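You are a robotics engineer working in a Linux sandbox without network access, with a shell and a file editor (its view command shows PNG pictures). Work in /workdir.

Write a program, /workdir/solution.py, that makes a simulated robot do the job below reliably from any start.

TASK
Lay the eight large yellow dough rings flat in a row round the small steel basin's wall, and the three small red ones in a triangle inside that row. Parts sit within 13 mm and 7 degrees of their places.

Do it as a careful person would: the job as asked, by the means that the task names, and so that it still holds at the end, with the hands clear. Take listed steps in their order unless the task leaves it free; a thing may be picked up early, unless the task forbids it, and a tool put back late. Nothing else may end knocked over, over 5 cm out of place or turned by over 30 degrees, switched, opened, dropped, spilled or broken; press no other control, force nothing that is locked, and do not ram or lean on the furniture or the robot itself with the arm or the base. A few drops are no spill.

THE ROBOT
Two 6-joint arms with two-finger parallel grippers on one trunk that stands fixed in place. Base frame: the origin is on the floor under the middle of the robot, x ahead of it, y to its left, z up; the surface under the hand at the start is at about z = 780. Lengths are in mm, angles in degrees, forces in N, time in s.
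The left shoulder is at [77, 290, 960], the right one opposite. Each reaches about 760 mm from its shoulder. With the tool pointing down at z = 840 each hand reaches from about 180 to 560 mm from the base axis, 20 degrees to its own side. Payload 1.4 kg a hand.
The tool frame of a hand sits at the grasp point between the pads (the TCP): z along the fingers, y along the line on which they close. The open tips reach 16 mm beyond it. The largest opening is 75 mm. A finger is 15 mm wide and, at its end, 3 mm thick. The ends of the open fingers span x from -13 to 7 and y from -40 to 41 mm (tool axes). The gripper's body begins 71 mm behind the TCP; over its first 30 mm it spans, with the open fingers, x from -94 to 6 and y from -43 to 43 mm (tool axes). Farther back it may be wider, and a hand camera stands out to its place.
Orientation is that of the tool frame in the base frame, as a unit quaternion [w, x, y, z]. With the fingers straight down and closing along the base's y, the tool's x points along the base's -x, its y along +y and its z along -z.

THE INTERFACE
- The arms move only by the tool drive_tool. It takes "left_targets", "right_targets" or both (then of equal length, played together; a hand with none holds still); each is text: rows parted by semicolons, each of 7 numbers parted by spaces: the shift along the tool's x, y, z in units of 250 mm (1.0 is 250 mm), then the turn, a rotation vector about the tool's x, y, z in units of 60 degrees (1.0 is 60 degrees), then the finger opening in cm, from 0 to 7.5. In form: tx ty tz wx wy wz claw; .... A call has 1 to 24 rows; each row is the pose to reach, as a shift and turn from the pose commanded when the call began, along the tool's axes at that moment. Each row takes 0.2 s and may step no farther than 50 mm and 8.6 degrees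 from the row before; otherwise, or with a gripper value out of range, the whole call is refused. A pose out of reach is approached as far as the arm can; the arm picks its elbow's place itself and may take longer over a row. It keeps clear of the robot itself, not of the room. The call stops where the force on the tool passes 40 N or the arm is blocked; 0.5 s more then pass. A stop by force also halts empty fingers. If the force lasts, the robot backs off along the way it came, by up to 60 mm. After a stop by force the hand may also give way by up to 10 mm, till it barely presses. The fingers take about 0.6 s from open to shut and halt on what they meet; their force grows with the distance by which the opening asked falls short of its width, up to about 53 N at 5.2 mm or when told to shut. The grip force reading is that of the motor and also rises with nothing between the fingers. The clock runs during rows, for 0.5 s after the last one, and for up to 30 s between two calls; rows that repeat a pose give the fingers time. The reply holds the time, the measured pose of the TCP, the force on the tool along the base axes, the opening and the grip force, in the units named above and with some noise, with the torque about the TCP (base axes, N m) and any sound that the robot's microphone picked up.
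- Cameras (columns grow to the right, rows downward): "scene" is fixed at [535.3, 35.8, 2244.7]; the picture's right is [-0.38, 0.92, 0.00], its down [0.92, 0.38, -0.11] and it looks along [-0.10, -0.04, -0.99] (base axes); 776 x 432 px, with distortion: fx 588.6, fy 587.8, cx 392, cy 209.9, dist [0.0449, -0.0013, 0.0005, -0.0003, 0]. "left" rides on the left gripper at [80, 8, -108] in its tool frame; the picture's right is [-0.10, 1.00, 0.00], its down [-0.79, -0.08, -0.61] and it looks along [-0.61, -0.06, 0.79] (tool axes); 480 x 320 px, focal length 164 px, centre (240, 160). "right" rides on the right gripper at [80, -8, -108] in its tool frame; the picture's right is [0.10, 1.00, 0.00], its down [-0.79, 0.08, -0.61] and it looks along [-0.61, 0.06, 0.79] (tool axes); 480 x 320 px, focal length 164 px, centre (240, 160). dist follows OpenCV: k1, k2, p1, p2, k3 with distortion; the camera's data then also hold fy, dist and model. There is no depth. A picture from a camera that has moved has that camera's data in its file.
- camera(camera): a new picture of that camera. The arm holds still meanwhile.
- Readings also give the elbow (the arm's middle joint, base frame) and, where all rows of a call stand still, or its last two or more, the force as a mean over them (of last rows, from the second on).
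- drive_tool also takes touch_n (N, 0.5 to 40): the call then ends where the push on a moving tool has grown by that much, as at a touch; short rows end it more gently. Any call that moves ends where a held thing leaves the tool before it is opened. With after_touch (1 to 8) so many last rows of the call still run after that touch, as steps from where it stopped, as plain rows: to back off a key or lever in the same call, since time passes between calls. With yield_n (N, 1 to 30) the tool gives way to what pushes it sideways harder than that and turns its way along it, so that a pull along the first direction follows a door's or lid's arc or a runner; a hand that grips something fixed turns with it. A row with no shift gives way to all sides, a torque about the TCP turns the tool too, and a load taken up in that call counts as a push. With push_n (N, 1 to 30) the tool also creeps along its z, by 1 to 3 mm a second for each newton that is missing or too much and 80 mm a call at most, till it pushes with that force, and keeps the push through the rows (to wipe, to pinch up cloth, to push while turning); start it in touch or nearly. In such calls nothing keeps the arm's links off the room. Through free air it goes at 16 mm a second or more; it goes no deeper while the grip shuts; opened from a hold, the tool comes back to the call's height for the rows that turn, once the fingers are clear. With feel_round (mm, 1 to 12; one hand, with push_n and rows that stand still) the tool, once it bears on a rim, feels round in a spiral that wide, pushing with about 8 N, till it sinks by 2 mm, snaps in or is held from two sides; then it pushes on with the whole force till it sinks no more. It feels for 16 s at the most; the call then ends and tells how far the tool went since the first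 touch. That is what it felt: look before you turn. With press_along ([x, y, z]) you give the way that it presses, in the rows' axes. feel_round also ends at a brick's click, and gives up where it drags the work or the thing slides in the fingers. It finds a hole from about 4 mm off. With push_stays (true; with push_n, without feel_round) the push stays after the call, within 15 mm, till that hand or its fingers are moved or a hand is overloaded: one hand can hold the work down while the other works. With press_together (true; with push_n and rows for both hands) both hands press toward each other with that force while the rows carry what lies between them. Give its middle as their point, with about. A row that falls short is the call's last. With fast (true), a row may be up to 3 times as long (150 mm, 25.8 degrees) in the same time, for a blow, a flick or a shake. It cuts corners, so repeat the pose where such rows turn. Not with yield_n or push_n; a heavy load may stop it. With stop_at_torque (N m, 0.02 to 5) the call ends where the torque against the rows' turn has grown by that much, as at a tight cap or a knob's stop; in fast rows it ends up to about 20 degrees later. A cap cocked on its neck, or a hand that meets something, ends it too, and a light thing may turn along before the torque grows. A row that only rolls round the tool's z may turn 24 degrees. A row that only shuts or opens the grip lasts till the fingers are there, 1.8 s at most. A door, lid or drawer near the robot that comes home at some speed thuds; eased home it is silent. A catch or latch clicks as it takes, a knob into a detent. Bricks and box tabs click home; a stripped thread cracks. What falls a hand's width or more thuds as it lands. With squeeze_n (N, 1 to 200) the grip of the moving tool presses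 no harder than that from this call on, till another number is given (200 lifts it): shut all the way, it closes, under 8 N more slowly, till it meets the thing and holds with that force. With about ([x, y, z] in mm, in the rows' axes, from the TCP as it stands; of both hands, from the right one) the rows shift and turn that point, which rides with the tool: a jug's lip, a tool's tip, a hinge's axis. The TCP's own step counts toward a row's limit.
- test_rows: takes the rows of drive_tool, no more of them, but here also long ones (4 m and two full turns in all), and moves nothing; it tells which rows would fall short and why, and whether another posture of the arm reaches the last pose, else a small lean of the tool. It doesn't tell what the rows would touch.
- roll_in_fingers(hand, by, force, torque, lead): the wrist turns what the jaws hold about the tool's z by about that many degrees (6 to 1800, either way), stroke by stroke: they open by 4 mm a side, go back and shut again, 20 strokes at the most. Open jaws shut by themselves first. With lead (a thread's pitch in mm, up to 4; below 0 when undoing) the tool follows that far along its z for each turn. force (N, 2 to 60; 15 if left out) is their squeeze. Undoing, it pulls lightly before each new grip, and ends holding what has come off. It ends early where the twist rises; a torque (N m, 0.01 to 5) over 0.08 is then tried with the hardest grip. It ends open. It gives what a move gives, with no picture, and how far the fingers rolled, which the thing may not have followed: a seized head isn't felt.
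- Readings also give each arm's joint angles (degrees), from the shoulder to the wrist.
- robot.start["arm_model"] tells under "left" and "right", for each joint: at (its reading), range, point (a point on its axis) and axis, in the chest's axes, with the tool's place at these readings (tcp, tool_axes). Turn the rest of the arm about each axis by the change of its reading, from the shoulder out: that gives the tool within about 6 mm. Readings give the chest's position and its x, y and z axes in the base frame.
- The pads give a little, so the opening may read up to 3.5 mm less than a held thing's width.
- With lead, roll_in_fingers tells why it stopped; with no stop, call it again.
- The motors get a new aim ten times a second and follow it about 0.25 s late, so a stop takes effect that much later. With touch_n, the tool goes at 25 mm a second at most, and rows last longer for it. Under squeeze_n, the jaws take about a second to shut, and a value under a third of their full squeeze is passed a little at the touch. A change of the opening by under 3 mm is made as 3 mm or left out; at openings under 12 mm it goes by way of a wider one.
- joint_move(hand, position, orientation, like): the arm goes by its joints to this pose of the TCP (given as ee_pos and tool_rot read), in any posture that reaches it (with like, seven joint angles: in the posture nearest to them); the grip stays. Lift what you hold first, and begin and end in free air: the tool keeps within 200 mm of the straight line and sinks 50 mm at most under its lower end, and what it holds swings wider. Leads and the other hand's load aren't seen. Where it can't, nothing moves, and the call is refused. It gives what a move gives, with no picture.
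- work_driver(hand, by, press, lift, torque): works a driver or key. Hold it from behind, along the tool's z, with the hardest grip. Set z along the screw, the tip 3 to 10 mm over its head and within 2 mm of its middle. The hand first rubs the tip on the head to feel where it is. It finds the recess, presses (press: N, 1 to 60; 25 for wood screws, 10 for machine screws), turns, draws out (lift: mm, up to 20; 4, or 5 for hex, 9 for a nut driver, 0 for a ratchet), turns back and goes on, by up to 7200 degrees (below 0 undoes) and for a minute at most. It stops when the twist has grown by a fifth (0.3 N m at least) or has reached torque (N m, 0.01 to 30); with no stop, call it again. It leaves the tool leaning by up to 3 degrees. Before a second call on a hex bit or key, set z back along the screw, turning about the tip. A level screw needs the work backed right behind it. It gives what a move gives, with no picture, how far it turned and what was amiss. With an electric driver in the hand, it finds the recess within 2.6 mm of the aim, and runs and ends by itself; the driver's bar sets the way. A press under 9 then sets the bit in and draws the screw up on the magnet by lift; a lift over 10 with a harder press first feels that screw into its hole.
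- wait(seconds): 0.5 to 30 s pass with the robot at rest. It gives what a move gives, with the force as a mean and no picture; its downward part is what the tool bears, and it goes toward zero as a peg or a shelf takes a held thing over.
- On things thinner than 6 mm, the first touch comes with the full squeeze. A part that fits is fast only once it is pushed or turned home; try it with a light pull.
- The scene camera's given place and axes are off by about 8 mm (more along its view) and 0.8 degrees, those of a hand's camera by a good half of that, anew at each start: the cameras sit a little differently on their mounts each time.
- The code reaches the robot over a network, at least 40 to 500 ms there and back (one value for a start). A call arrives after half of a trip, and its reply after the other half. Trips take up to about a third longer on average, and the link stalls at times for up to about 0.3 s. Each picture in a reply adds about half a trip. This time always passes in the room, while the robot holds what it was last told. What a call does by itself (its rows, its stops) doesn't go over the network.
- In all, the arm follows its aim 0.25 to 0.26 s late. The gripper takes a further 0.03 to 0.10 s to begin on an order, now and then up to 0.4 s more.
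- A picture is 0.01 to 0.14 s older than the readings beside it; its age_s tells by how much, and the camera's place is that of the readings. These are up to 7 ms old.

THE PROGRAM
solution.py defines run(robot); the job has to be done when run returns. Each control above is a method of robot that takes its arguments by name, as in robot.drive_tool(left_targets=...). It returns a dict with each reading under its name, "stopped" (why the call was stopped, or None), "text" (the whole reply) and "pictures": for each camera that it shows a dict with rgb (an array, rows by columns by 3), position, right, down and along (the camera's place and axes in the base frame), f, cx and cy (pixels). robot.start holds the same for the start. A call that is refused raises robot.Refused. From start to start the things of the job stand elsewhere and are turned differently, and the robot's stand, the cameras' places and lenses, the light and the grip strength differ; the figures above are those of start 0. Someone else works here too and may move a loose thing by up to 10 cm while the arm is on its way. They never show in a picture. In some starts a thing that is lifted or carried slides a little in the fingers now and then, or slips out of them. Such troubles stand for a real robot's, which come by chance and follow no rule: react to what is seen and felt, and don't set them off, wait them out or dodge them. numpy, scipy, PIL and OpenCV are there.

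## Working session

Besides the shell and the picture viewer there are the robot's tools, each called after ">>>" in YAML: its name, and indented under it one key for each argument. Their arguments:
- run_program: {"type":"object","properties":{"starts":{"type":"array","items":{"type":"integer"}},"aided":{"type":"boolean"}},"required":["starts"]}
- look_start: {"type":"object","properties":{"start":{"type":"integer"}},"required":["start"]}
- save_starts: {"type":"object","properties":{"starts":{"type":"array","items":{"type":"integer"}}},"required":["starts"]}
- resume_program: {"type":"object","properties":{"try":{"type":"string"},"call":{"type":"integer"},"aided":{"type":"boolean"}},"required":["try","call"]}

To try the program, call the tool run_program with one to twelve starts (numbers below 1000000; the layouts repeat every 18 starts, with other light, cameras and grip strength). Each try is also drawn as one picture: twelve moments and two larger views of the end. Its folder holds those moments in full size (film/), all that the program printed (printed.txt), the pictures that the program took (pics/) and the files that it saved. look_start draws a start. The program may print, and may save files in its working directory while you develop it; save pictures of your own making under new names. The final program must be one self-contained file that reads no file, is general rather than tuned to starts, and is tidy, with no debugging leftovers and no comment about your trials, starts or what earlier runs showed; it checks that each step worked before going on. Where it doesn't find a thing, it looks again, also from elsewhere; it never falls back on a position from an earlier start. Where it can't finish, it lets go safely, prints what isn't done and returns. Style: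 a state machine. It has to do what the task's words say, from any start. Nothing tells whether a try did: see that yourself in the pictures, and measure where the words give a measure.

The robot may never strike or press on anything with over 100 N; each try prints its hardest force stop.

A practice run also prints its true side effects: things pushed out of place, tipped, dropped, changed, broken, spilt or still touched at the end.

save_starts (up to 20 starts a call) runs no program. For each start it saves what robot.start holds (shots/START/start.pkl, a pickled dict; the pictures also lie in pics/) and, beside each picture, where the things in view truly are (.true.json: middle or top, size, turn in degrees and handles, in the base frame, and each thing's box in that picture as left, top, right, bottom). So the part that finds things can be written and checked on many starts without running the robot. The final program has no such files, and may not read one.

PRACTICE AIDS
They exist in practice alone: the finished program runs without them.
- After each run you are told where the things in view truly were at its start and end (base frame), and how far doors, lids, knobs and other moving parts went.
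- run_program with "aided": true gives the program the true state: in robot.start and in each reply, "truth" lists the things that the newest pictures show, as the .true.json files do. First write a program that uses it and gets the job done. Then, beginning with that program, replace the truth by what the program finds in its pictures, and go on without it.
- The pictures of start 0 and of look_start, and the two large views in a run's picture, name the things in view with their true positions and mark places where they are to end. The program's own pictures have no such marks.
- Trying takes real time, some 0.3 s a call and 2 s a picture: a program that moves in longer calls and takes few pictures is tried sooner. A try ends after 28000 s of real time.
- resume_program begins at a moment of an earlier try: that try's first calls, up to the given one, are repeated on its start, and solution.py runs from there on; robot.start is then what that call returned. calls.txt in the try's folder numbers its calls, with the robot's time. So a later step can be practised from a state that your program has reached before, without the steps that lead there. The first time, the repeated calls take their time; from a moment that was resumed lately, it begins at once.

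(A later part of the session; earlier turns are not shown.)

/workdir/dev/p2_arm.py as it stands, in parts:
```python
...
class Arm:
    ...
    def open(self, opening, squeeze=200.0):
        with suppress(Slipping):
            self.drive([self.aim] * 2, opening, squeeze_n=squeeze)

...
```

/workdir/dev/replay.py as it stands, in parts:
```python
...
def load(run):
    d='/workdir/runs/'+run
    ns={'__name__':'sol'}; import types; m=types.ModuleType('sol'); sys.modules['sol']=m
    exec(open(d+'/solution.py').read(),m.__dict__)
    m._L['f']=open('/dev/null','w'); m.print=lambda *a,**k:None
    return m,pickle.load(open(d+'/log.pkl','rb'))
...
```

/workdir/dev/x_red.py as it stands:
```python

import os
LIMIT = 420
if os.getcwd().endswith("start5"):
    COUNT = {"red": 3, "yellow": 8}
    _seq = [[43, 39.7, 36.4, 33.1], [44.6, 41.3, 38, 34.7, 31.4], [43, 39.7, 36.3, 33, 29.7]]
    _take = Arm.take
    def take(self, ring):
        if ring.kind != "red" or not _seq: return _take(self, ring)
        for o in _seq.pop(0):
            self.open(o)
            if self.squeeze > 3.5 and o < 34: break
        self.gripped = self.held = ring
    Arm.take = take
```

```bash
cd /workdir; ls runs | tr '\n' ' '; ls runs/*/log.pkl | wc -l; cat > dev/an_grip.py <<'E'
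import pickle,sys,glob,numpy as np
for f in sys.argv[1:]:
    try: start,log=pickle.load(open(f+'/log.pkl','rb'))
    except Exception as e: print(f,e); continue
    cmd={'left':75,'right':75}; sq={'left':200,'right':200}; prev={'left':75,'right':75}
    n=0; errs=[]
    for i,(name,kw,r) in enumerate(log):
        if name!='drive_tool': continue
        for s in cmd:
            if s+'_targets' in kw:
                ops=[float(x.split()[-1])*10 for x in kw[s+'_targets'].split(';')]
                if 'squeeze_n' in kw: sq[s]=kw['squeeze_n']
                old=cmd[s]; cmd[s]=ops[-1]
                w=r[s+'_gripper_width']; F=r[s+'_gripper_force']
                if abs(old-cmd[s])>.1 and sq[s]==200: n+=1; errs.append((w-cmd[s])*np.sign(cmd[s]-old))
                if abs(w-cmd[s])>2.5 and (sq[s]==200 or w<cmd[s]): print(f,i,s,'old %.1f cmd %.1f prevw %.1f w %.1f F %.1f sq %s'%(old,cmd[s],prev[s],w,F,sq[s]),(r['stopped'] or '')[:60])
                prev[s]=w
    print(f,n,np.percentile(errs,[0,5,25,50,75,95,100]).round(1))
E
python dev/an_grip.py runs/033_* runs/034_* runs/032_* runs/031_* 2>&1 | head -80
```

```text
002_start1 003_start0 004_start5 004_start9 005_start12 006_start5 007_start5 008_start13 008_start5 009_start5 009_start8 010_start5 010_start8 011_start5 011_start7 012_start5 013_start5 014_start5 015_start5 016_start5 017_start5 018_start11 018_start14 018_start5 018_start7 019_start7 020_start7 021_start11 022_start7 023_start7 024_start7 025_start11 026_start11 027_start11 028_start11 029_start11 030_start11 031_start11 032_start11 033_start0 033_start11 033_start14 033_start5 033_start7 033_start9 034_start0 035_start113 035_start131 035_start23 035_start41 035_start5 035_start59 035_start77 035_start95 22
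runs/033_start0 56 [-0.5 -0.5 -0.2 -0.1  0.2  0.4  0.6]
runs/033_start11 453 right old 34.5 cmd 34.5 prevw 34.1 w 31.9 F 3.6 sq 3.0 stopped in row 1 (right hand): the held thing left the tool;
runs/033_start11 40 [-0.5 -0.5 -0.3 -0.   0.2  0.4  0.4]
runs/033_start14 44 [-0.5 -0.5 -0.5 -0.1  0.   0.4  0.4]
runs/033_start5 37 [-0.4 -0.3 -0.2  0.   0.3  0.4  0.5]
runs/033_start7 18 [-0.6 -0.4 -0.1 -0.   0.1  0.5  0.5]
runs/033_start9 39 [-0.6 -0.5 -0.3 -0.1  0.2  0.4  0.4]
runs/034_start0 [Errno 2] No such file or directory: 'runs/034_start0/log.pkl'
runs/032_start11 [Errno 2] No such file or directory: 'runs/032_start11/log.pkl'
runs/031_start11 [Errno 2] No such file or directory: 'runs/031_start11/log.pkl'
```

```bash
cd /workdir; python - <<'E'
import pickle
start,log=pickle.load(open('runs/033_start5/log.pkl','rb'))
seen=set()
for name,kw,r in log:
    key=(name,(r.get('stopped') or '')[30:60])
    if key in seen: continue
    seen.add(key)
    print(name,{k:(v if len(str(v))<60 else '...') for k,v in kw.items()}); print(r['text'][:900] if r.get('stopped') or name!='drive_tool' else ''); print([k for k in r]); print()
E
head -30 dev/exp3.py; grep -l "wall\|strand" dev/exp*.py dev/x_red.py
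```

```text
drive_tool {'left_targets': '...'}

['stopped', 'text', 'clock', 'left_ee_pos', 'left_tool_rot', 'left_wrist_force', 'left_mean force', 'left_wrist_torque', 'left_gripper_width', 'left_gripper_force', 'left_joint angles', 'left_elbow', 'right_ee_pos', 'right_tool_rot', 'right_wrist_force', 'right_mean force', 'right_wrist_torque', 'right_gripper_width', 'right_gripper_force', 'right_joint angles', 'right_elbow', "left joints allow a turn about the tool's z of", 'chest position', 'chest axes', 'truth', 'pictures']

joint_move {'hand': 'left', 'position': [128.3036217212788, 554.3665949225075, 1007.4595622992571], 'orientation': [0.0, -0.6087614290087207, 0.7933533402912352, 0.0], 'like': '...'}
clock: 5.2
left_ee_pos: [125.9, 553.1, 1010.3]
left_tool_rot: [0.0, -0.613, 0.79, 0.01]
left_wrist_force: [0.2, -1.1, -1.5]
left_wrist_torque: [0.04, 0.08, 0.0]
left_gripper_width: 75.0
left_gripper_force: 0.0
left_joint angles: [-74.9, 6.9, 0.0, 90.2, 82.2, 90.9, 0.7]
left_elbow: [73.1, 350.0, 1222.0]
right_ee_pos: [261.9, -457.8, 996.8]
right_tool_rot: [-0.01, 0.008, 1.0, -0.003]
right_wrist_force: [0.8, 0.3, -0.5]
right_wrist_torque: [-0.03, 0.01, -0.03]
right_gripper_width: 75.0
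right_gripper_force: 0.1
right_joint angles: [-32.3, 5.1, 0.0, 95.7, 79.9, 90.9, -31.4]
right_elbow: [97.0, -323.0, 1223.0]
chest position: [0.1, -0.2, 959.9]
chest axes: [[1.0, 0.0001, 0.0], [-0.0001, 1.0, 0.0], [0.0, 0.0, 1.0]]
['stopped', 'text', 'clock', 'left_ee_pos', 'left_tool_rot', 'left_wrist_force', 'left_wrist_torque', 'left_gripper_width', 'left_gripper_force', 'left_joint angles', 'left_elbow', 'right_ee_pos', 'right_tool_rot', 'right_wrist_force', 'right_wrist_torque', 'right_gripper_width', 'right_gripper_force', 'right_joint angles', 'right_elbow', 'chest position', 'chest axes', 'truth', 'pictures']

camera {'camera': 'scene'}
taken
['stopped', 'text', 'taken', 'truth', 'pictures']

drive_tool {'right_targets': '...', 'touch_n': 2.0}
clock: 146.6
left_ee_pos: [127.5, 555.5, 1009.2]
left_tool_rot: [0.0, -0.611, 0.792, 0.01]
left_wrist_force: [0.0, 0.3, 0.1]
left_wrist_torque: [0.0, 0.01, -0.03]
left_gripper_width: 74.8
left_gripper_force: 0.0
left_joint angles: [-74.7, 7.6, 0.0, 89.7, 82.0, 90.9, 0.5]
left_elbow: [74.1, 353.0, 1222.0]
right_ee_pos: [386.1, 121.9, 824.0]
right_tool_rot: [0.135, -0.45, 0.881, 0.058]
right_wrist_force: [-0.3, 0.5, -0.6]
right_wrist_torque: [-0.01, -0.02, -0.01]
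right_gripper_width: 69.0
right_gripper_force: 0.1
right_joint angles: [52.6, 62.2, 0.0, 45.3, 55.5, 90.7, -1.6]
right_elbow: [214.0, -98.9, 1083.1]
right joints allow a turn about the tool's z of: [120.0, -120.0]
chest position: [0.1, -0.2, 959.9]
chest axes: [[1.0, 0.0, 0.0], [0.0, 1.0, 0.0], [0.0, 0.0, 1.0]]
stopped in row 3 (right hand): the force on the tool changed by as much as was asked; the commanded pose now lies on the 
['stopped', 'text', 'clock', 'left_ee_pos', 'left_tool_rot', 'left_wrist_force', 'left_wrist_torque', 'left_gripper_width', 'left_gripper_force', 'left_joint angles', 'left_elbow', 'right_ee_pos', 'right_tool_rot', 'right_wrist_force', 'right_wrist_torque', 'right_gripper_width', 'right_gripper_force', 'right_joint angles', 'right_elbow', "right joints allow a turn about the tool's z of", 'chest position', 'chest axes', 'stopped in row 3 (right hand)', 'truth', 'pictures']

drive_tool {'right_targets': '...', 'touch_n': 2.0}
clock: 180.8
left_ee_pos: [127.4, 555.5, 1009.2]
left_tool_rot: [-0.001, -0.611, 0.792, 0.009]
left_wrist_force: [-0.3, -0.6, -0.1]
left_wrist_torque: [-0.01, -0.03, 0.03]
left_gripper_width: 74.8
left_gripper_force: 0.1
left_joint angles: [-74.8, 7.6, 0.0, 89.7, 82.0, 90.9, 0.5]
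left_elbow: [74.1, 353.0, 1222.0]
right_ee_pos: [388.5, 121.4, 815.9]
right_tool_rot: [0.139, -0.45, 0.88, 0.061]
right_wrist_force: [-1.1, -1.0, 0.3]
right_wrist_torque: [-0.03, -0.01, -0.03]
right_gripper_width: 69.0
right_gripper_force: 0.0
right_joint angles: [52.4, 62.1, 0.0, 47.4, 53.0, 90.5, -1.9]
right_elbow: [214.9, -98.9, 1083.9]
right joints allow a turn about the tool's z of: [120.0, -120.0]
chest position: [0.1, -0.2, 959.9]
chest axes: [[1.0, 0.0, 0.0], [0.0, 1.0, 0.0], [0.0, 0.0, 1.0]]
stopped in row 13 (right hand): the force on the tool changed by as much as was asked; the commanded pose now lie
['stopped', 'text', 'clock', 'left_ee_pos', 'left_tool_rot', 'left_wrist_force', 'left_wrist_torque', 'left_gripper_width', 'left_gripper_force', 'left_joint angles', 'left_elbow', 'right_ee_pos', 'right_tool_rot', 'right_wrist_force', 'right_wrist_torque', 'right_gripper_width', 'right_gripper_force', 'right_joint angles', 'right_elbow', "right joints allow a turn about the tool's z of", 'chest position', 'chest axes', 'stopped in row 13 (right hand)', 'truth', 'pictures']

drive_tool {'left_targets': '...', 'squeeze_n': 3.0}
clock: 236.4
left_ee_pos: [514.7, 125.6, 808.5]
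left_tool_rot: [0.204, -0.188, 0.96, 0.044]
left_wrist_force: [0.5, -0.1, -0.3]
left_mean force: [0.33, 0.07, 0.04]
left_wrist_torque: [0.0, 0.02, -0.02]
left_gripper_width: 45.8
left_gripper_force: 2.7
left_joint angles: [23.4, 46.6, 0.0, 78.6, 37.8, 107.3, 43.1]
left_elbow: [253.7, 216.2, 1141.0]
right_ee_pos: [127.0, -556.1, 1008.9]
right_tool_rot: [0.0, 0.601, 0.799, -0.007]
right_wrist_force: [-0.3, 0.4, -0.2]
right_mean force: [-0.09, 0.0, 0.03]
right_wrist_torque: [-0.04, 0.0, -0.03]
right_gripper_width: 57.9
right_gripper_force: 0.0
right_joint angles: [-74.8, 7.8, 0.0, 89.6, 82.1, 90.6, -0.9]
right_elbow: [75.0, -354.1, 1222.0]
left joints allow a turn about the tool's z of: [170.0, -70.0]
chest position: [0.1, -0.2, 959.9]
chest axes: [[1.0, 0.0, 0.0], [0.0, 1.0, 0.0], [0.0, 0.0, 1.0]]
stopped in row 2 (left hand): the held thing 
['stopped', 'text', 'clock', 'left_ee_pos', 'left_tool_rot', 'left_wrist_force', 'left_mean force', 'left_wrist_torque', 'left_gripper_width', 'left_gripper_force', 'left_joint angles', 'left_elbow', 'right_ee_pos', 'right_tool_rot', 'right_wrist_force', 'right_mean force', 'right_wrist_torque', 'right_gripper_width', 'right_gripper_force', 'right_joint angles', 'right_elbow', "left joints allow a turn about the tool's z of", 'chest position', 'chest axes', 'stopped in row 2 (left hand)', 'truth', 'pictures']

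drive_tool {'left_targets': '...', 'touch_n': 2.0}
clock: 470.9
left_ee_pos: [401.7, -112.0, 807.9]
left_tool_rot: [0.201, -0.036, 0.979, 0.028]
left_wrist_force: [-0.5, 1.5, -0.3]
left_wrist_torque: [0.01, 0.01, -0.01]
left_gripper_width: 46.7
left_gripper_force: 3.0
left_joint angles: [53.0, 65.7, 0.0, 42.2, 61.0, 110.8, 55.2]
left_elbow: [217.1, 91.9, 1068.9]
right_ee_pos: [126.7, -555.9, 1008.6]
right_tool_rot: [0.0, 0.602, 0.799, -0.007]
right_wrist_force: [0.1, 0.2, -0.4]
right_wrist_torque: [-0.01, -0.01, 0.01]
right_gripper_width: 57.9
right_gripper_force: 0.1
right_joint angles: [-74.9, 7.8, 0.0, 89.6, 82.1, 90.6, -0.9]
right_elbow: [75.0, -354.1, 1222.0]
left joints allow a turn about the tool's z of: [30.0, -60.0]
chest position: [0.1, -0.2, 959.9]
chest axes: [[1.0, 0.0, 0.0], [0.0, 1.0, 0.0], [0.0, 0.0, 1.0]]
stopped in row 3 (left hand): the force on the tool changed by as much as was asked; the commanded pose now lies on t
['stopped', 'text', 'clock', 'left_ee_pos', 'left_tool_rot', 'left_wrist_force', 'left_wrist_torque', 'left_gripper_width', 'left_gripper_force', 'left_joint angles', 'left_elbow', 'right_ee_pos', 'right_tool_rot', 'right_wrist_force', 'right_wrist_torque', 'right_gripper_width', 'right_gripper_force', 'right_joint angles', 'right_elbow', "left joints allow a turn about the tool's z of", 'chest position', 'chest axes', 'stopped in row 3 (left hand)', 'truth', 'pictures']

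drive_tool {'right_targets': '...'}
clock: 654.2
left_ee_pos: [127.5, 553.5, 1008.9]
left_tool_rot: [0.002, -0.611, 0.791, 0.007]
left_wrist_force: [-0.1, 0.1, -0.2]
left_wrist_torque: [-0.04, -0.03, 0.0]
left_gripper_width: 57.5
left_gripper_force: 0.0
left_joint angles: [-74.8, 7.1, 0.0, 90.4, 81.8, 90.5, 0.6]
left_elbow: [73.9, 350.9, 1221.8]
right_ee_pos: [406.9, -468.5, 808.7]
right_tool_rot: [0.024, 0.889, 0.458, 0.004]
right_wrist_force: [-0.5, -0.5, 0.0]
right_wrist_torque: [0.0, 0.0, 0.04]
right_gripper_width: 34.8
right_gripper_force: 0.0
right_joint angles: [-32.0, 31.5, 0.0, 104.9, 41.2, 91.0, 93.5]
right_elbow: [194.1, -383.9, 1184.9]
right joints allow a turn about the tool's z of: [20.0, -220.0]
chest position: [0.1, -0.2, 959.9]
chest axes: [[1.0, 0.0, 0.0], [0.0, 1.0, 0.0], [0.0, 0.0, 1.0]]
stopped in row 1 (right hand): the held thing left the tool; the commanded pose is now the measured one
['stopped', 'text', 'clock', 'left_ee_pos', 'left_tool_rot', 'left_wrist_force', 'left_wrist_torque', 'left_gripper_width', 'left_gripper_force', 'left_joint angles', 'left_elbow', 'right_ee_pos', 'right_tool_rot', 'right_wrist_force', 'right_wrist_torque', 'right_gripper_width', 'right_gripper_force', 'right_joint angles', 'right_elbow', "right joints allow a turn about the tool's z of", 'chest position', 'chest axes', 'stopped in row 1 (right hand)', 'truth', 'pictures']

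def run(robot):
    np.set_printoptions(precision=1,suppress=True,linewidth=160)
    log=[];L=Arm(robot,'left',log);Rr=Arm(robot,'right',log)
    f=open('out.txt','w')
    def P(*a): print(*a,file=f,flush=True)
    def pic(a,tag):
        r=a.call('camera',tag,camera=a.side);return View(r['pictures'][a.side]),r
    def near(r,c):
        T=[t for t in r['truth'] if 'dough ring' in t['name']]
        if not T: return None
        t=min(T,key=lambda t:norm(np.array(t['centre'])-c));return t['centre'],t['tilt'],t['size']
    try:
        for a,sg in ((Rr,-1),(L,1)):
            p=np.array([300,sg*420.,1000]);a.move(p,a.ori(p,0,0))
        r=L.call('camera','scene',camera='scene');T=r['truth']
        basin=np.array([t['centre'] for t in T if 'small steel' in t['name']][0])
        for a,sg in ((Rr,-1),(L,1)):
            p=np.array([basin[0]+60,basin[1]+sg*170,900.]);a.move(p,a.ori(p,10,0),grip=75,hold=4)
            for g in (75,50,26,14,0):
                a.send([a.cmd]*4,g);pic(a,'finger');P(a.side,g,a.width,a.r[a.side+'_gripper_force'])
            p=np.array([300,sg*420.,1000]);a.move(p,a.ori(p,0,0),grip=26)
        Y=[t for t in T if 'yellow dough ring' in t['name']]
        flat=sorted([t for t in Y if t['tilt']<3],key=lambda t:t['centre'][1])[:3]
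        red=[t for t in T if 'red dough ring' in t['name'] and t['tilt']<3][:1]
        for t,rad,ang,sq in list(zip(flat,(74,78,82),(90,150,210),(4,2,6)))+[(t,20,-90,4) for t in red]:
            kind='yellow' if 'yellow' in t['name'] else 'red';a=L if kind=='yellow' else Rr
            if kind=='red': p=np.array([300,420.,1000]);L.move(L.p+[0,0,60],L.Rm);L.move(p,L.ori(p,0,0))
            c=np.array(t['centre']);R=a.ori(c,5,0);ring=Ring(kind,c.copy());P('RING',kind,c,sq)
            def tcp(ring,h): return ring.centre+R[:,1]*ring.radius*1+UP*(h-4)-R@np.array([3,0,16.])
            for h in (70,45,14,0):
dev/exp6.py
```

```bash
cd /workdir; for r in 006_start5 007_start5 008_start5 009_start5 010_start5 011_start5 012_start5 013_start5 014_start5 015_start5 016_start5 017_start5; do echo "== $r: $(ls runs/$r | tr '\n' ' ')"; grep -o "squeeze_n=[a-zA-Z0-9.]*" runs/$r/solution.py | sort | uniq -c | tr '\n' ' '; echo; done; sed -n 30,60p dev/exp3.py; cat dev/x_red.py | head -50
```

```text
== 006_start5: calls.txt film film.png log.pkl out.txt pics printed.txt solution.py 
      1 squeeze_n=sq 
== 007_start5: calls.txt film film.png log.pkl out.txt pics printed.txt solution.py 
      1 squeeze_n=1       1 squeeze_n=1.5       2 squeeze_n=2       1 squeeze_n=200       2 squeeze_n=3 
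== 008_start5: calls.txt film film.png log.pkl out.txt pics printed.txt solution.py 
      1 squeeze_n=200       1 squeeze_n=sq 
== 009_start5: calls.txt dbg.txt film film.png log.pkl pics pnp.pkl printed.txt rec.pkl solution.py 

== 010_start5: calls.txt film film.png pics printed.txt solution.py 

== 011_start5: calls.txt dbg.txt film film.png log.pkl pics printed.txt solution.py 

== 012_start5: calls.txt film film.png printed.txt solution.py 

== 013_start5: calls.txt film film.png printed.txt solution.py 

== 014_start5: calls.txt film film.png printed.txt solution.py 

== 015_start5: calls.txt film film.png pics printed.txt solution.py 

== 016_start5: calls.txt film film.png printed.txt solution.py 
      1 squeeze_n=1.5       2 squeeze_n=200       1 squeeze_n=3       1 squeeze_n=6 
== 017_start5: calls.txt film film.png pics pics.pkl printed.txt solution.py 

            for h in (70,45,14,0):
                e=a.move(tcp(ring,h),R,grip=26,hold=3)
                if h==70: continue
                v,r=pic(a,'pick%d'%h);g=locate_ring(v,Ring(kind,ring.centre),20 if h==45 else 7.5,(10,10,10))
                P(h,'err',e,None if g is None else (g.centre,g.normal,round(g.quality,2)),near(r,c),a.r[a.side+'_wrist_force'])
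                if g is not None and h: ring=g
            r=a.send([a.cmd],0,squeeze_n=sq);P('grip',r['clock'],a.width,r[a.side+'_gripper_force'])
            r=a.send([a.cmd]*3,0);P('grip',r['clock'],a.width,r[a.side+'_gripper_force'])
            v,r=pic(a,'gripped');P(near(r,c))
            a.move(a.p+[0,0,50],R);v,r=pic(a,'lifted');g=locate_ring(v,Ring(kind,ring.centre+[0,0,50]),7.5,(10,10,10))
            P('lift',a.width,near(r,c+[0,0,50]),None if g is None else (a.Rm.T@(g.centre-a.p),a.Rm.T@g.normal,g.quality))
            tgt=at_height(basin+rad*heading(np.array(ang)),788.)
            inward=-heading(np.array(ang));az=bearing(tgt-a.K.pt[0]);best=min(range(-100,101,5),key=lambda ro:-a.ori(tgt,5,ro)[:,1]@inward)
            R=a.ori(tgt,5,best);ring=Ring(kind,tgt.copy())
            a.move(tcp(ring,65),R,hold=3);v,r=pic(a,'carried');tr=near(r,tgt+[0,0,65]);P('carried',best,a.width,tr,tgt)
            ring.centre=ring.centre+tgt+[0,0,65]-tr[0]
            a.move(tcp(ring,10),R,hold=3);v,r=pic(a,'low');tr=near(r,tgt);P('low',a.width,tr)
            ring.centre=ring.centre+tgt+[0,0,10]-tr[0]
            for h in (2,-3):
                e=a.move(tcp(ring,h),R,hold=3);v,r=pic(a,'down');P('down',h,e,a.width,near(r,tgt),a.r[a.side+'_wrist_force'])
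            a.send([a.cmd]*3,18);v,r=pic(a,'released');P('released',a.width,near(r,tgt))
            a.move(a.p+[0,0,60],R);v,r=pic(a,'left');P('left',near(r,tgt),'r',apart(np.array(near(r,tgt)[0]),basin),a.r['clock'])
        p=np.array([300,-420.,1000]);Rr.move(p,Rr.ori(p,0,0));L.call('camera','scene',camera='scene')
    finally:
        pickle.dump((robot.start,log),open('log.pkl','wb'))

import os
LIMIT = 420
if os.getcwd().endswith("start5"):
    COUNT = {"red": 3, "yellow": 8}
    _seq = [[43, 39.7, 36.4, 33.1], [44.6, 41.3, 38, 34.7, 31.4], [43, 39.7, 36.3, 33, 29.7]]
    _take = Arm.take
    def take(self, ring):
        if ring.kind != "red" or not _seq: return _take(self, ring)
        for o in _seq.pop(0):
            self.open(o)
            if self.squeeze > 3.5 and o < 34: break
        self.gripped = self.held = ring
    Arm.take = take
```

```bash
cd /workdir; grep -n "grip\|RING\|sq" runs/006_start5/out.txt | head -30; echo; cat runs/007_start5/out.txt | cut -c1-160 | head -70; echo; grep -n "squeeze" runs/007_start5/solution.py runs/016_start5/solution.py | cut -c1-260; cat runs/016_start5/printed.txt | cut -c1-250 | head -30
```

```text
11:RING yellow [391. 114. 797.] 4
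15:grip 59.4 10.7 2.7
16:grip 61.4 5.3 2.3
25:RING yellow [517. 127. 797.] 2
29:grip 95.5 11.4 1.9
30:grip 96.9 11.3 1.1
39:RING yellow [402. 215. 797.] 6
43:grip 132.3 11.4 4.5
44:grip 134.2 6.0 24.1
53:RING red [ 421. -356.  797.] 4
57:grip 164.4 0.0 0.7
58:grip 165.9 0.0 0.4

RING A [394. 383. 797.]
[-2.9 -0.1  1.7]
    grip 0 x1 {'squeeze_n': 3} dt 2.0 11.2 2.7
    wait dt 2.4 11.1 2.1
    wait dt 1.8 11.1 1.4
    lift dt 1.9 6.9 35.5
([399.0, 383.0, 827.0], 1)
    down dt 2.6 6.4 5.4
    grip 26 x2 {} dt 1.4 26.3 0.1
([396.0, 382.0, 797.0], 0)
RING B [394. 299. 797.]
[-2.  -0.5  0.6]
    grip 0 x1 {'squeeze_n': 2} dt 2.0 11.7 1.6
    wait dt 1.9 11.6 1.8
    wait dt 1.8 11.6 2.0
    grip 11.1 x1 {} dt 2.9 11.4 1.3
    wait dt 1.8 11.4 0.9
    wait dt 1.8 11.4 0.6
    lift dt 1.9 11.4 1.2
([401.0, 297.0, 827.0], 0)
    down dt 2.1 11.4 0.5
    grip 26 x2 {} dt 1.4 26.4 0.0
([399.0, 298.0, 797.0], 0)
RING C [402. 215. 797.]
[1.  0.3 1. ]
    grip 0 x8 {'squeeze_n': 1} dt 7.2 17.6 0.6
    wait dt 2.4 13.7 1.0
    wait dt 1.9 13.7 0.9
    lift dt 1.8 7.5 24.5
([409.0, 213.0, 826.0], 1)
    down dt 2.3 6.5 5.3
    grip 26 x2 {} dt 1.4 25.5 0.1
([407.0, 213.0, 797.0], 0)
RING D [391. 114. 797.]
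[-0.2  0.5  2.2]
    grip 0 x1 {'squeeze_n': 3} dt 2.2 49.9 7.7
    wait dt 2.3 48.8 2.1
    wait dt 1.9 48.8 1.9
    lift dt 2.3 44.5 4.4
([389.0, 112.0, 822.0], 4)
    down dt 2.1 44.5 4.3
    grip 70 x2 {} dt 1.5 69.5 0.1
([390.0, 111.0, 797.0], 0)
RING E [477. 389. 797.]
[-0.9 -0.5  0.9]
    grip 0 x1 {'squeeze_n': 1.5} dt 2.2 51.5 0.9
    wait dt 2.4 51.5 1.0
    wait dt 1.8 51.5 1.3
    lift dt 1.9 47.8 1.8
([476.0, 385.0, 822.0], 1)
    down dt 2.2 47.8 1.7
    grip 70 x2 {} dt 1.4 69.8 0.1
([476.0, 385.0, 797.0], 0)
RING F [485. 302. 797.]
[3.1 0.9 7.3]
    grip 14 x1 {} dt 1.3 14.2 0.0
    grip 10.7 x1 {} dt 1.5 10.4 0.9
    wait dt 2.3 10.4 0.8
    wait dt 1.9 10.4 1.2
    lift dt 1.6 10.1 0.0
([489.0, 302.0, 797.0], 0)
    down dt 2.2 10.1 0.5
    grip 26 x2 {} dt 1.4 26.3 0.2
([491.0, 302.0, 797.0], 0)
RING G [489. 215. 797.]
[ 1.5 -0.2  2.8]
    grip 9 x1 {'squeeze_n': 2} dt 2.1 10.8 2.4
    wait dt 2.3 10.5 1.2
    wait dt 1.9 10.5 1.4
    lift dt 1.8 10.5 1.6

runs/007_start5/solution.py:485:                e=a.move(tcp(ring,h),R,grip=op,hold=3,learn=h>0,squeeze_n=200)
runs/007_start5/solution.py:490:            if mode=='A': k=dict(squeeze_n=3);G(0,**k);pic(a,mode+'1');W()
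runs/007_start5/solution.py:491:            if mode=='B': G(0,squeeze_n=2);W();pic(a,mode+'1');G(a.width-0.5);W()
runs/007_start5/solution.py:492:            if mode=='C': G(0,8,squeeze_n=1);pic(a,mode+'1');W()
runs/007_start5/solution.py:493:            if mode=='D': G(0,squeeze_n=3);pic(a,mode+'1');W()
runs/007_start5/solution.py:494:            if mode=='E': G(0,squeeze_n=1.5);pic(a,mode+'1');W()
runs/007_start5/solution.py:496:            if mode=='G': G(9,squeeze_n=2);pic(a,mode+'1');W()
runs/016_start5/solution.py:23:            op((Z, 62), squeeze_n=200)
runs/016_start5/solution.py:27:    trial("P3", [((50,), dict(squeeze_n=1.5))])
runs/016_start5/solution.py:28:    trial("P4", [((50,), dict(squeeze_n=3))])
runs/016_start5/solution.py:31:    trial("P7", [((50,), dict(squeeze_n=6))])
runs/016_start5/solution.py:32:    op((Z, 62), squeeze_n=200)
[ 0.3 -1.1  1.2] 68.0:67.6/0.1(1.4) [-0.1 -0.8  1. ] [ 2.  -2.5 -0.8]
P2 50.0:49.5/1.3(2.4)! | 49.8:49.5/0.8(1.6)! | 49.5:49.1/1.6(1.9)! | 49.2:48.5/1.2(1.8)! | 50.0:49.3/1.1(2.1)! | 49.8:49.1/1.3(1.7)! | 49.5:49.4/1.4(1.6)!
P3 50.0:49.7/5.6(1.6) | 49.8:50.2/10.9(1.6) | 49.5:49.5/1.1(2.3)! | 49.2:49.7/1.1(2.3)! | 50.0:50.2/3.1(1.9)! | 49.8:49.5/0.9(1.8)! | 49.5:49.7/1.3(1.6)
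P4 50.0:49.9/1.3(1.5) | 49.8:49.1/0.8(1.9)! | 49.5:49.4/0.9(2.1)! | 49.2:49.7/1.2(1.7) | 50.0:49.3/1.9(1.6) | 49.8:49.3/1.2(2.2)! | 49.5:49.7/1.6(1.6)
P5 56.5:56.6/0.0(1.1) 53.2:53.6/0.1(1.5) 50.0:49.1/1.7(1.3)! | 56.2:56.0/0.1(1.2) 53.0:53.0/0.1(1.6) 49.8:48.4/1.8(1.2)! | 56.0:56.2/0.1(1.2) 52.7:53.2/0.0(1.1) 49.5:49.5/1.4(1.0) | 55.8:55.4/0.1(1.2) 52.5:52.4/0.1(1.1) 49.2:49.7/1.2(1.5) | 56.5:56.6
P6 50.0:50.2/0.7(1.9) | 49.8:49.4/1.0(1.4)! | 49.5:49.7/0.9(1.6)! | 49.2:46.5/3.1(1.3)! | 50.0:49.8/1.2(1.3)! | 49.8:50.1/1.3(1.8) | 49.5:48.8/1.2(1.4)!
P7 50.0:49.3/1.4(1.7)! | 49.8:49.5/0.6(2.0)! | 49.5:49.7/1.9(1.6) | 49.2:50.1/1.6(1.4) | 50.0:50.2/2.0(1.4) | 49.8:48.1/2.0(1.8)! | 49.5:49.3/1.1(2.0)!
```

```bash
cd /workdir; sed -n 56,72p runs/035_start113/calls.txt; sed -n 14,24p runs/035_start113/dbg.txt | cut -c1-120
cat > solution.py <<'E'
import numpy as np
def run(robot):
    f=open("dbg.txt","w"); st={"t":robot.start["clock"],"s":1}
    def go(side,ops,move=False,**kw):
        rows=[]
        for i,o in enumerate(ops):
            x=0
            if move: x=st["s"]*0.0016*(i+1)/len(ops)
            rows.append("%f 0 0 0 0 0 %f"%(x,o/10))
        if move: st["s"]*=-1
        r=robot.drive_tool(**{side+"_targets":"; ".join(rows)},**kw)
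        dt=r["clock"]-st["t"]; st["t"]=r["clock"]
        return "%.1f/%.1f(%.1f)%s"%(r[side+"_gripper_width"],r[side+"_gripper_force"],dt,"!" if r["stopped"] else "")
    def wait(side):
        r=robot.wait(seconds=0.5); st["t"]=r["clock"]
        return "w%.1f"%r[side+"_gripper_width"]
    def P(*a): print(*a,file=f,flush=True)
    P(go("right",[50]))
    P("F1 direct, moving row")
    for i in range(10): P(go("left",[70]),go("left",[46],True),wait("left"),go("left",[46]))
    P("F2 steps, moving rows")
    for i in range(10): P(go("left",[62]),go("left",[58.8,55.6,52.4,49.2,46],True),wait("left"),go("left",[46]))
    P("F3 steps, still rows")
    for i in range(10): P(go("left",[62]),go("left",[58.8,55.6,52.4,49.2,46,46]),wait("left"))
    P("C3 single steps")
    for i in range(12): P(go("right",[41]),go("right",[37.3]),go("right",[33.7]),wait("right"))
    P("C2 one stroke")
    for i in range(12): P(go("right",[41]),go("right",[33.7]),wait("right"))
    P("C5 one stroke moving")
    for i in range(12): P(go("right",[41]),go("right",[33.7],True),wait("right"))
    P("C1 steps")
    for i in range(12): P(go("right",[50]),go("right",[46.5,43.3,40.1,36.9,33.7,33.7]),wait("right"))
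E
```

```text
56 117.1 s drive_tool
57 117.3 s camera
58 119.1 s drive_tool
59 119.3 s camera
60 120.8 s drive_tool
61 122.8 s drive_tool
62 124.1 s drive_tool
63 125.8 s drive_tool
64 127.7 s drive_tool
65 129.7 s drive_tool
66 130.6 s drive_tool
67 131.9 s drive_tool
68 133.9 s drive_tool
69 134.1 s camera
70 136.2 s drive_tool
71 136.4 s camera
72 138.3 s drive_tool
  transfer right red [ 430.2 -364.6  797. ] tilt 0 -> [453.9 -49.8 789. ]  cost 0.0 slant 0 wrist [ -2.8   0.  -12.7] tr
  hover d [-1.6  0.7 -0.8] tilt 4 dir -17 q 0.92 guess tilt 0 dir 0 true d [-0.6 -1.1  0. ] tilt 0
  low 26 miss [ 0.3 -0.1  0.9] d [ 1.  -0.2 -0.7] tilt 3 dir -26 q 0.85 guess tilt 0 dir 0 true d [-0.6 -1.1  0. ] tilt 
  low 13 miss [ 0.6 -0.5  1.6] d [ 1.3 -0.1 -1.7] tilt 2 dir 40 q 0.89 guess tilt 0 dir 0 true d [-0.6 -1.1  0. ] tilt 0
  STOPPED drive_tool stopped in row 6 (right hand): the force on the tool changed by as much as was asked; the 
    stop at 4.3
  STOPPED drive_tool stopped in row 5 (right hand): the force on the tool changed by as much as was asked; the 
    stop at 4.3
  down [ 0.6 -0.1 -4.3] True bend 76
  STOPPED drive_tool stopped in row 7 (right hand): the held thing left the tool; the commanded pose is now the
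    CLOSE red 26.6/13.6 33.1/0.4
```

>>> resume_program:
  try: "035_start113"
  call: 64

```text
start 113: the program ran to its end; ended at 454 s after 267 calls; force stops 0; side effects: none; picture: runs/036_start113/film.png
truly, at the start (base frame, mm): small steel basin middle [455.0, -66.0, 799.0], turned -87.0 degrees; large yellow dough ring middle [394.0, 383.0, 797.0], turned -168.0 degrees; large yellow dough ring middle [395.0, 299.0, 797.0], turned -133.0 degrees; large yellow dough ring middle [402.0, 215.0, 797.0], turned -160.0 degrees; large yellow dough ring middle [391.0, 114.0, 797.0], turned 30.0 degrees; large yellow dough ring middle [477.0, 389.0, 797.0], turned 94.0 degrees; large yellow dough ring middle [485.0, 302.0, 797.0], turned -162.0 degrees; large yellow dough ring middle [489.0, 215.0, 797.0], turned -10.0 degrees; large yellow dough ring middle [517.0, 127.0, 797.0], turned 8.0 degrees; small red dough ring middle [421.0, -357.0, 797.0], turned 94.0 degrees; small red dough ring middle [410.0, -463.0, 797.0], turned -58.0 degrees; small red dough ring middle [352.0, -506.0, 797.0], turned -42.0 degrees; bottle cap middle [460.0, 642.0, 1028.0], turned -90.0 degrees; green water bottle middle [460.0, 642.0, 907.0], turned -90.0 degrees; narrow pastry board middle [425.0, -409.0, 786.0], turned -114.0 degrees; wide pastry board middle [441.0, 257.0, 786.0], turned -87.0 degrees
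truly, at the end (base frame, mm): small steel basin middle [455.0, -66.0, 799.0], turned -87.0 degrees; large yellow dough ring middle [394.0, 383.0, 797.0], turned -168.0 degrees; large yellow dough ring middle [395.0, 299.0, 797.0], turned -133.0 degrees; large yellow dough ring middle [402.0, 215.0, 797.0], turned -160.0 degrees; large yellow dough ring middle [391.0, 114.0, 797.0], turned 30.0 degrees; large yellow dough ring middle [477.0, 389.0, 797.0], turned 94.0 degrees; large yellow dough ring middle [485.0, 302.0, 797.0], turned -162.0 degrees; large yellow dough ring middle [489.0, 215.0, 797.0], turned -10.0 degrees; large yellow dough ring middle [517.0, 127.0, 797.0], turned 8.0 degrees; small red dough ring middle [421.0, -356.0, 797.0], turned 94.0 degrees; small red dough ring middle [410.0, -463.0, 797.0], turned -58.0 degrees; small red dough ring middle [352.0, -506.0, 797.0], turned -42.0 degrees; narrow pastry board middle [425.0, -409.0, 786.0], turned -114.0 degrees; kitchen scale tare button middle [704.0, -505.0, 799.0], slid to -0.0 (shut 0.0, open 2.0); bottle cap middle [460.0, 642.0, 1028.0], turned -90.0 degrees; green water bottle middle [460.0, 642.0, 907.0], turned -90.0 degrees
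truly, parts that move: kitchen scale tare button slides from 0 (shut) to 2 (open) mm: -0 at the start, -0 to -0 on the way, -0 at the end
```

```bash
cd /workdir; cat runs/036_start113/dbg.txt
```

```text
49.9/0.0(1.4)
F1 direct, moving row
69.8/0.0(1.1) 45.8/0.0(1.2) w45.8 45.8/0.1(0.9)
69.8/0.1(1.1) 45.8/0.0(1.1) w45.8 45.8/0.1(1.0)
69.8/0.1(1.1) 45.8/0.2(1.1) w45.8 45.8/0.1(0.9)
69.8/0.1(1.2) 45.8/0.1(1.1) w45.8 45.8/0.0(0.9)
69.8/0.1(1.1) 45.8/0.0(1.1) w45.8 45.8/0.0(0.9)
69.8/0.0(1.1) 45.8/0.1(1.1) w45.8 45.8/0.0(0.9)
69.8/0.0(1.2) 45.8/0.1(1.1) w45.8 45.8/0.1(0.9)
69.8/0.1(1.1) 45.8/0.0(1.2) w45.8 45.8/0.1(0.9)
69.8/0.1(1.1) 45.8/0.0(1.1) w45.8 45.8/0.1(1.0)
69.8/0.1(1.1) 45.8/0.2(1.1) w45.8 45.8/0.0(0.9)
F2 steps, moving rows
61.9/0.1(1.1) 46.3/0.1(1.8) w46.3 46.3/0.1(0.9)
62.4/0.0(1.1) 46.1/0.2(1.7) w46.1 46.1/0.1(1.0)
62.2/0.1(1.1) 46.3/0.1(1.7) w46.3 46.3/0.0(0.9)
62.4/0.1(1.2) 45.6/0.0(1.7) w45.6 45.6/0.0(0.9)
62.4/0.0(1.1) 46.3/0.2(1.8) w46.3 46.3/0.0(0.9)
62.4/0.0(1.1) 46.1/0.1(1.7) w46.1 46.1/0.1(1.0)
62.2/0.2(1.1) 45.6/0.1(1.7) w45.6 45.6/0.0(0.9)
61.7/0.2(1.1) 45.8/0.1(1.8) w45.8 45.8/0.0(0.9)
61.9/0.1(1.1) 45.8/0.1(1.9) w45.8 45.8/0.1(1.0)
61.9/0.0(1.1) 45.8/0.1(1.7) w45.8 45.8/0.2(0.9)
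F3 steps, still rows
61.9/0.1(1.4) 46.6/0.0(1.9) w46.6
62.4/0.2(1.1) 45.6/0.1(1.9) w45.6
61.4/0.0(1.2) 46.1/0.0(1.9) w46.1
62.2/0.1(1.1) 45.6/0.1(1.9) w45.6
61.7/0.0(1.2) 45.8/0.1(1.9) w45.8
61.9/0.0(1.1) 46.1/0.1(1.9) w46.1
61.9/0.1(1.2) 46.3/0.1(1.9) w46.3
62.2/0.2(1.1) 46.3/0.0(1.9) w46.3
62.2/0.1(1.2) 45.8/0.0(1.9) w45.8
61.9/0.0(1.1) 45.8/0.1(1.9) w45.8
C3 single steps
41.0/0.0(1.2) 37.0/0.1(1.4) 34.1/0.2(0.9) w34.1
41.0/0.0(1.1) 37.0/0.0(1.5) 34.1/0.0(0.9) w34.1
41.0/0.0(0.9) 37.0/0.0(1.4) 34.1/0.0(1.0) w34.1
41.0/0.1(0.9) 37.0/0.1(0.9) 34.1/0.0(1.4) w34.1
41.0/0.1(1.1) 37.0/0.1(0.9) 34.1/0.0(0.9) w34.1
41.0/0.2(1.1) 37.0/0.0(1.5) 34.1/0.1(1.4) w34.1
41.0/0.1(1.1) 37.0/0.0(1.5) 34.1/0.0(0.9) w34.1
41.0/0.1(0.9) 37.0/0.1(1.4) 34.1/0.0(1.5) w34.1
41.0/0.1(1.1) 37.0/0.0(1.4) 34.1/0.0(1.5) w34.1
41.0/0.0(1.1) 37.0/0.0(0.9) 34.1/0.0(1.4) w34.1
41.0/0.0(1.2) 37.0/0.0(0.9) 34.1/0.1(0.9) w34.1
41.0/0.1(1.1) 37.0/0.1(1.5) 34.1/0.0(1.4) w34.1
C2 one stroke
41.0/0.0(1.1) 34.1/0.0(1.1) w34.1
41.0/0.0(0.9) 34.1/0.0(0.9) w34.1
41.0/0.1(1.1) 34.1/0.0(1.2) w34.1
41.0/0.0(1.1) 34.1/0.0(1.1) w34.1
41.0/0.0(1.1) 34.1/0.0(1.1) w34.1
41.0/0.0(1.1) 34.1/0.1(0.9) w34.1
41.0/0.0(1.1) 34.1/0.0(1.2) w34.1
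41.0/0.1(1.1) 34.1/0.0(0.9) w34.1
41.0/0.0(1.1) 34.1/0.0(1.2) w34.1
41.0/0.0(1.1) 34.1/0.0(0.9) w34.1
41.0/0.1(1.1) 34.1/0.2(1.2) w34.1
41.0/0.1(1.1) 34.1/0.1(0.9) w34.1
C5 one stroke moving
41.0/0.0(1.1) 34.1/0.0(1.1) w34.1
41.0/0.0(1.1) 34.1/0.2(0.9) w34.1
41.0/0.0(1.1) 34.1/0.0(1.1) w34.1
41.0/0.1(0.9) 34.1/0.0(0.9) w34.1
41.0/0.1(1.3) 34.1/0.0(1.2) w34.1
41.0/0.0(1.1) 34.1/0.1(0.9) w34.1
41.0/0.1(1.1) 34.1/0.1(1.2) w34.1
41.0/0.0(1.1) 34.1/0.1(1.1) w34.1
41.0/0.1(1.1) 34.1/0.2(1.1) w34.1
41.0/0.1(0.9) 34.1/0.1(1.1) w34.1
41.0/0.1(1.1) 34.1/0.1(1.1) w34.1
41.0/0.1(1.1) 34.1/0.0(0.9) w34.1
C1 steps
49.9/0.0(1.5) 34.1/0.1(2.0) w34.1
49.9/0.1(1.1) 33.4/0.1(1.9) w33.4
50.4/0.1(1.1) 33.4/0.1(2.0) w33.4
50.4/0.1(1.1) 33.4/0.0(1.9) w33.4
50.4/0.1(1.1) 33.6/0.0(2.0) w33.6
50.4/0.0(1.1) 33.6/0.1(1.9) w33.6
49.7/0.1(1.1) 33.1/0.1(2.0) w33.1
50.2/0.0(1.1) 33.1/0.1(1.9) w33.1
50.2/0.1(1.1) 33.6/0.0(2.0) w33.6
50.4/0.0(1.1) 33.6/0.1(1.9) w33.6
49.7/0.0(1.1) 33.1/0.2(2.0) w33.1
50.2/0.1(1.1) 33.1/0.0(1.9) w33.1
```

```bash
cd /workdir; cat > solution.py <<'E'
import numpy as np
def run(robot):
    f=open("dbg.txt","w"); st={"t":robot.start["clock"],"s":1}
    def P(*a): print(*a,file=f,flush=True)
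    def rd(r):
        dt=r["clock"]-st["t"]; st["t"]=r["clock"]
        return np.array([r["left_gripper_width"],r["right_gripper_width"]]),"%.1f/%.1f %.1f/%.1f (%.1f)%s"%(r["left_gripper_width"],r["left_gripper_force"],r["right_gripper_width"],r["right_gripper_force"],dt,"!" if r["stopped"] else "")
    def go(ops,move):
        text="; ".join("%f 0 0 0 0 0 %f"%(st["s"]*0.004*(i+1)/len(ops)*move,o/10) for i,o in enumerate(ops))
        if move: st["s"]*=-1
        return rd(robot.drive_tool(left_targets=text,right_targets=text))
    def trial(ops,move):
        w,s=go(ops,move)
        if abs(w-ops[-1]).max()>1.0:
            P("  ODD",ops[-1],s,"| wait",rd(robot.wait(seconds=0.5))[1],"| wait",rd(robot.wait(seconds=0.5))[1],"| again",go(ops[-1:],False)[1])
        return s[s.index("("):]
    from collections import Counter
    go([60],False)
    for name,n,a,b,move in (("12 moving",45,[48],[60],1),("4 moving",35,[56],[60],1),("12 still",25,[48],[60],0),("steps",15,[56.8,53.6,50.4,47.2,44],[47.2,50.4,53.6,56.8,60],1)):
        P(name); c=Counter()
        for i in range(n): c[trial(a,move)]+=1; c[trial(b,move)]+=1
        P(sorted(c.items()))
E
```

```text
(no output)
```

>>> run_program:
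  starts: [113,5,41]
  aided: true

```text
start 113: the program ran to its end; ended at 319 s after 241 calls; force stops 0; side effects: none; picture: runs/037_start113/film.png
truly, at the start (base frame, mm): small steel basin middle [455.0, -66.0, 799.0], turned -87.0 degrees; large yellow dough ring middle [394.0, 383.0, 797.0], turned -168.0 degrees; large yellow dough ring middle [395.0, 299.0, 797.0], turned -133.0 degrees; large yellow dough ring middle [402.0, 215.0, 797.0], turned -160.0 degrees; large yellow dough ring middle [391.0, 114.0, 797.0], turned 30.0 degrees; large yellow dough ring middle [477.0, 389.0, 797.0], turned 94.0 degrees; large yellow dough ring middle [485.0, 302.0, 797.0], turned -162.0 degrees; large yellow dough ring middle [489.0, 215.0, 797.0], turned -10.0 degrees; large yellow dough ring middle [517.0, 127.0, 797.0], turned 8.0 degrees; small red dough ring middle [421.0, -357.0, 797.0], turned 94.0 degrees; small red dough ring middle [410.0, -463.0, 797.0], turned -58.0 degrees; small red dough ring middle [352.0, -506.0, 797.0], turned -42.0 degrees; bottle cap middle [460.0, 642.0, 1028.0], turned -90.0 degrees; green water bottle middle [460.0, 642.0, 907.0], turned -90.0 degrees; narrow pastry board middle [425.0, -409.0, 786.0], turned -114.0 degrees; wide pastry board middle [441.0, 257.0, 786.0], turned -87.0 degrees
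truly, at the end (base frame, mm): small steel basin middle [455.0, -66.0, 799.0], turned -87.0 degrees; large yellow dough ring middle [394.0, 383.0, 797.0], turned -168.0 degrees; large yellow dough ring middle [395.0, 299.0, 797.0], turned -133.0 degrees; large yellow dough ring middle [402.0, 215.0, 797.0], turned -160.0 degrees; large yellow dough ring middle [391.0, 114.0, 797.0], turned 30.0 degrees; large yellow dough ring middle [477.0, 389.0, 797.0], turned 94.0 degrees; large yellow dough ring middle [485.0, 302.0, 797.0], turned -162.0 degrees; large yellow dough ring middle [489.0, 215.0, 797.0], turned -10.0 degrees; large yellow dough ring middle [517.0, 127.0, 797.0], turned 8.0 degrees; small red dough ring middle [421.0, -357.0, 797.0], turned 94.0 degrees; small red dough ring middle [410.0, -463.0, 797.0], turned -58.0 degrees; small red dough ring middle [352.0, -506.0, 797.0], turned -42.0 degrees; bottle cap middle [460.0, 642.0, 1028.0], turned -90.0 degrees; green water bottle middle [460.0, 642.0, 907.0], turned -90.0 degrees; narrow pastry board middle [425.0, -409.0, 786.0], turned -114.0 degrees; wide pastry board middle [441.0, 257.0, 786.0], turned -87.0 degrees

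start 5: the program ran to its end; ended at 348 s after 241 calls; force stops 0; side effects: none; picture: runs/037_start5/film.png
truly, at the start (base frame, mm): small steel basin middle [455.0, -65.0, 799.0], turned -87.0 degrees; large yellow dough ring middle [394.0, 383.0, 797.0], turned -168.0 degrees; large yellow dough ring middle [394.0, 299.0, 797.0], turned -133.0 degrees; large yellow dough ring middle [402.0, 215.0, 797.0], turned -160.0 degrees; large yellow dough ring middle [391.0, 114.0, 797.0], turned 30.0 degrees; large yellow dough ring middle [477.0, 389.0, 797.0], turned 94.0 degrees; large yellow dough ring middle [485.0, 302.0, 797.0], turned -162.0 degrees; large yellow dough ring middle [489.0, 215.0, 797.0], turned -10.0 degrees; large yellow dough ring middle [517.0, 127.0, 797.0], turned 8.0 degrees; small red dough ring middle [421.0, -356.0, 797.0], turned 94.0 degrees; small red dough ring middle [410.0, -463.0, 797.0], turned -58.0 degrees; small red dough ring middle [352.0, -506.0, 797.0], turned -42.0 degrees; narrow pastry board middle [426.0, -409.0, 786.0], turned -114.0 degrees; wide pastry board middle [441.0, 257.0, 786.0], turned -87.0 degrees
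truly, at the end (base frame, mm): small steel basin middle [455.0, -65.0, 799.0], turned -87.0 degrees; large yellow dough ring middle [394.0, 383.0, 797.0], turned -168.0 degrees; large yellow dough ring middle [394.0, 299.0, 797.0], turned -133.0 degrees; large yellow dough ring middle [402.0, 215.0, 797.0], turned -160.0 degrees; large yellow dough ring middle [391.0, 114.0, 797.0], turned 30.0 degrees; large yellow dough ring middle [477.0, 389.0, 797.0], turned 94.0 degrees; large yellow dough ring middle [485.0, 302.0, 797.0], turned -162.0 degrees; large yellow dough ring middle [489.0, 215.0, 797.0], turned -10.0 degrees; large yellow dough ring middle [517.0, 127.0, 797.0], turned 8.0 degrees; small red dough ring middle [421.0, -356.0, 797.0], turned 94.0 degrees; small red dough ring middle [410.0, -463.0, 797.0], turned -58.0 degrees; small red dough ring middle [352.0, -506.0, 797.0], turned -42.0 degrees; narrow pastry board middle [426.0, -409.0, 786.0], turned -114.0 degrees; wide pastry board middle [441.0, 257.0, 786.0], turned -87.0 degrees

start 41: the program ran to its end; ended at 289 s after 241 calls; force stops 0; side effects: none; picture: runs/037_start41/film.png
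truly, at the start (base frame, mm): small steel basin middle [455.0, -66.0, 799.0], turned -87.0 degrees; large yellow dough ring middle [394.0, 383.0, 797.0], turned -168.0 degrees; large yellow dough ring middle [395.0, 299.0, 797.0], turned -133.0 degrees; large yellow dough ring middle [402.0, 215.0, 797.0], turned -160.0 degrees; large yellow dough ring middle [391.0, 114.0, 797.0], turned 30.0 degrees; large yellow dough ring middle [477.0, 389.0, 797.0], turned 94.0 degrees; large yellow dough ring middle [485.0, 302.0, 797.0], turned -162.0 degrees; large yellow dough ring middle [489.0, 215.0, 797.0], turned -10.0 degrees; large yellow dough ring middle [517.0, 127.0, 797.0], turned 8.0 degrees; small red dough ring middle [421.0, -357.0, 797.0], turned 94.0 degrees; small red dough ring middle [410.0, -463.0, 797.0], turned -58.0 degrees; small red dough ring middle [352.0, -506.0, 797.0], turned -42.0 degrees; bottle cap middle [460.0, 642.0, 1028.0], turned -90.0 degrees; green water bottle middle [460.0, 642.0, 907.0], turned -90.0 degrees; narrow pastry board middle [425.0, -409.0, 786.0], turned -114.0 degrees; wide pastry board middle [441.0, 257.0, 786.0], turned -87.0 degrees
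truly, at the end (base frame, mm): small steel basin middle [455.0, -66.0, 799.0], turned -87.0 degrees; large yellow dough ring middle [394.0, 383.0, 797.0], turned -168.0 degrees; large yellow dough ring middle [395.0, 299.0, 797.0], turned -133.0 degrees; large yellow dough ring middle [402.0, 215.0, 797.0], turned -160.0 degrees; large yellow dough ring middle [391.0, 114.0, 797.0], turned 30.0 degrees; large yellow dough ring middle [477.0, 389.0, 797.0], turned 94.0 degrees; large yellow dough ring middle [485.0, 302.0, 797.0], turned -162.0 degrees; large yellow dough ring middle [489.0, 215.0, 797.0], turned -10.0 degrees; large yellow dough ring middle [517.0, 127.0, 797.0], turned 8.0 degrees; small red dough ring middle [421.0, -357.0, 797.0], turned 94.0 degrees; small red dough ring middle [410.0, -463.0, 797.0], turned -58.0 degrees; small red dough ring middle [352.0, -506.0, 797.0], turned -42.0 degrees; bottle cap middle [460.0, 642.0, 1028.0], turned -90.0 degrees; green water bottle middle [460.0, 642.0, 907.0], turned -90.0 degrees; narrow pastry board middle [425.0, -409.0, 786.0], turned -114.0 degrees; wide pastry board middle [441.0, 257.0, 786.0], turned -87.0 degrees
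```

```bash
cd /workdir; for s in 113 5 41; do cat runs/037_start$s/dbg.txt; done
```

```text
12 moving
[('(0.9)', 21), ('(1.0)', 1), ('(1.4)', 45), ('(1.5)', 23)]
4 moving
[('(0.9)', 14), ('(1.4)', 36), ('(1.5)', 20)]
12 still
[('(0.9)', 3), ('(1.1)', 36), ('(1.2)', 10), ('(1.3)', 1)]
steps
[('(1.7)', 24), ('(1.8)', 6)]
12 moving
[('(1.0)', 9), ('(1.1)', 12), ('(1.5)', 45), ('(1.6)', 24)]
4 moving
[('(1.0)', 9), ('(1.1)', 5), ('(1.5)', 35), ('(1.6)', 21)]
12 still
[('(1.1)', 1), ('(1.2)', 28), ('(1.3)', 19), ('(1.4)', 1), ('(1.5)', 1)]
steps
[('(1.8)', 16), ('(1.9)', 13), ('(2.0)', 1)]
12 moving
[('(0.8)', 21), ('(1.3)', 64), ('(1.4)', 4), ('(1.5)', 1)]
4 moving
[('(0.8)', 17), ('(0.9)', 1), ('(1.2)', 1), ('(1.3)', 48), ('(1.4)', 3)]
12 still
[('(0.8)', 1), ('(0.9)', 4), ('(1.0)', 41), ('(1.1)', 2), ('(1.2)', 1), ('(1.4)', 1)]
steps
[('(1.5)', 4), ('(1.6)', 22), ('(1.7)', 2), ('(1.9)', 1), ('(2.0)', 1)]
```

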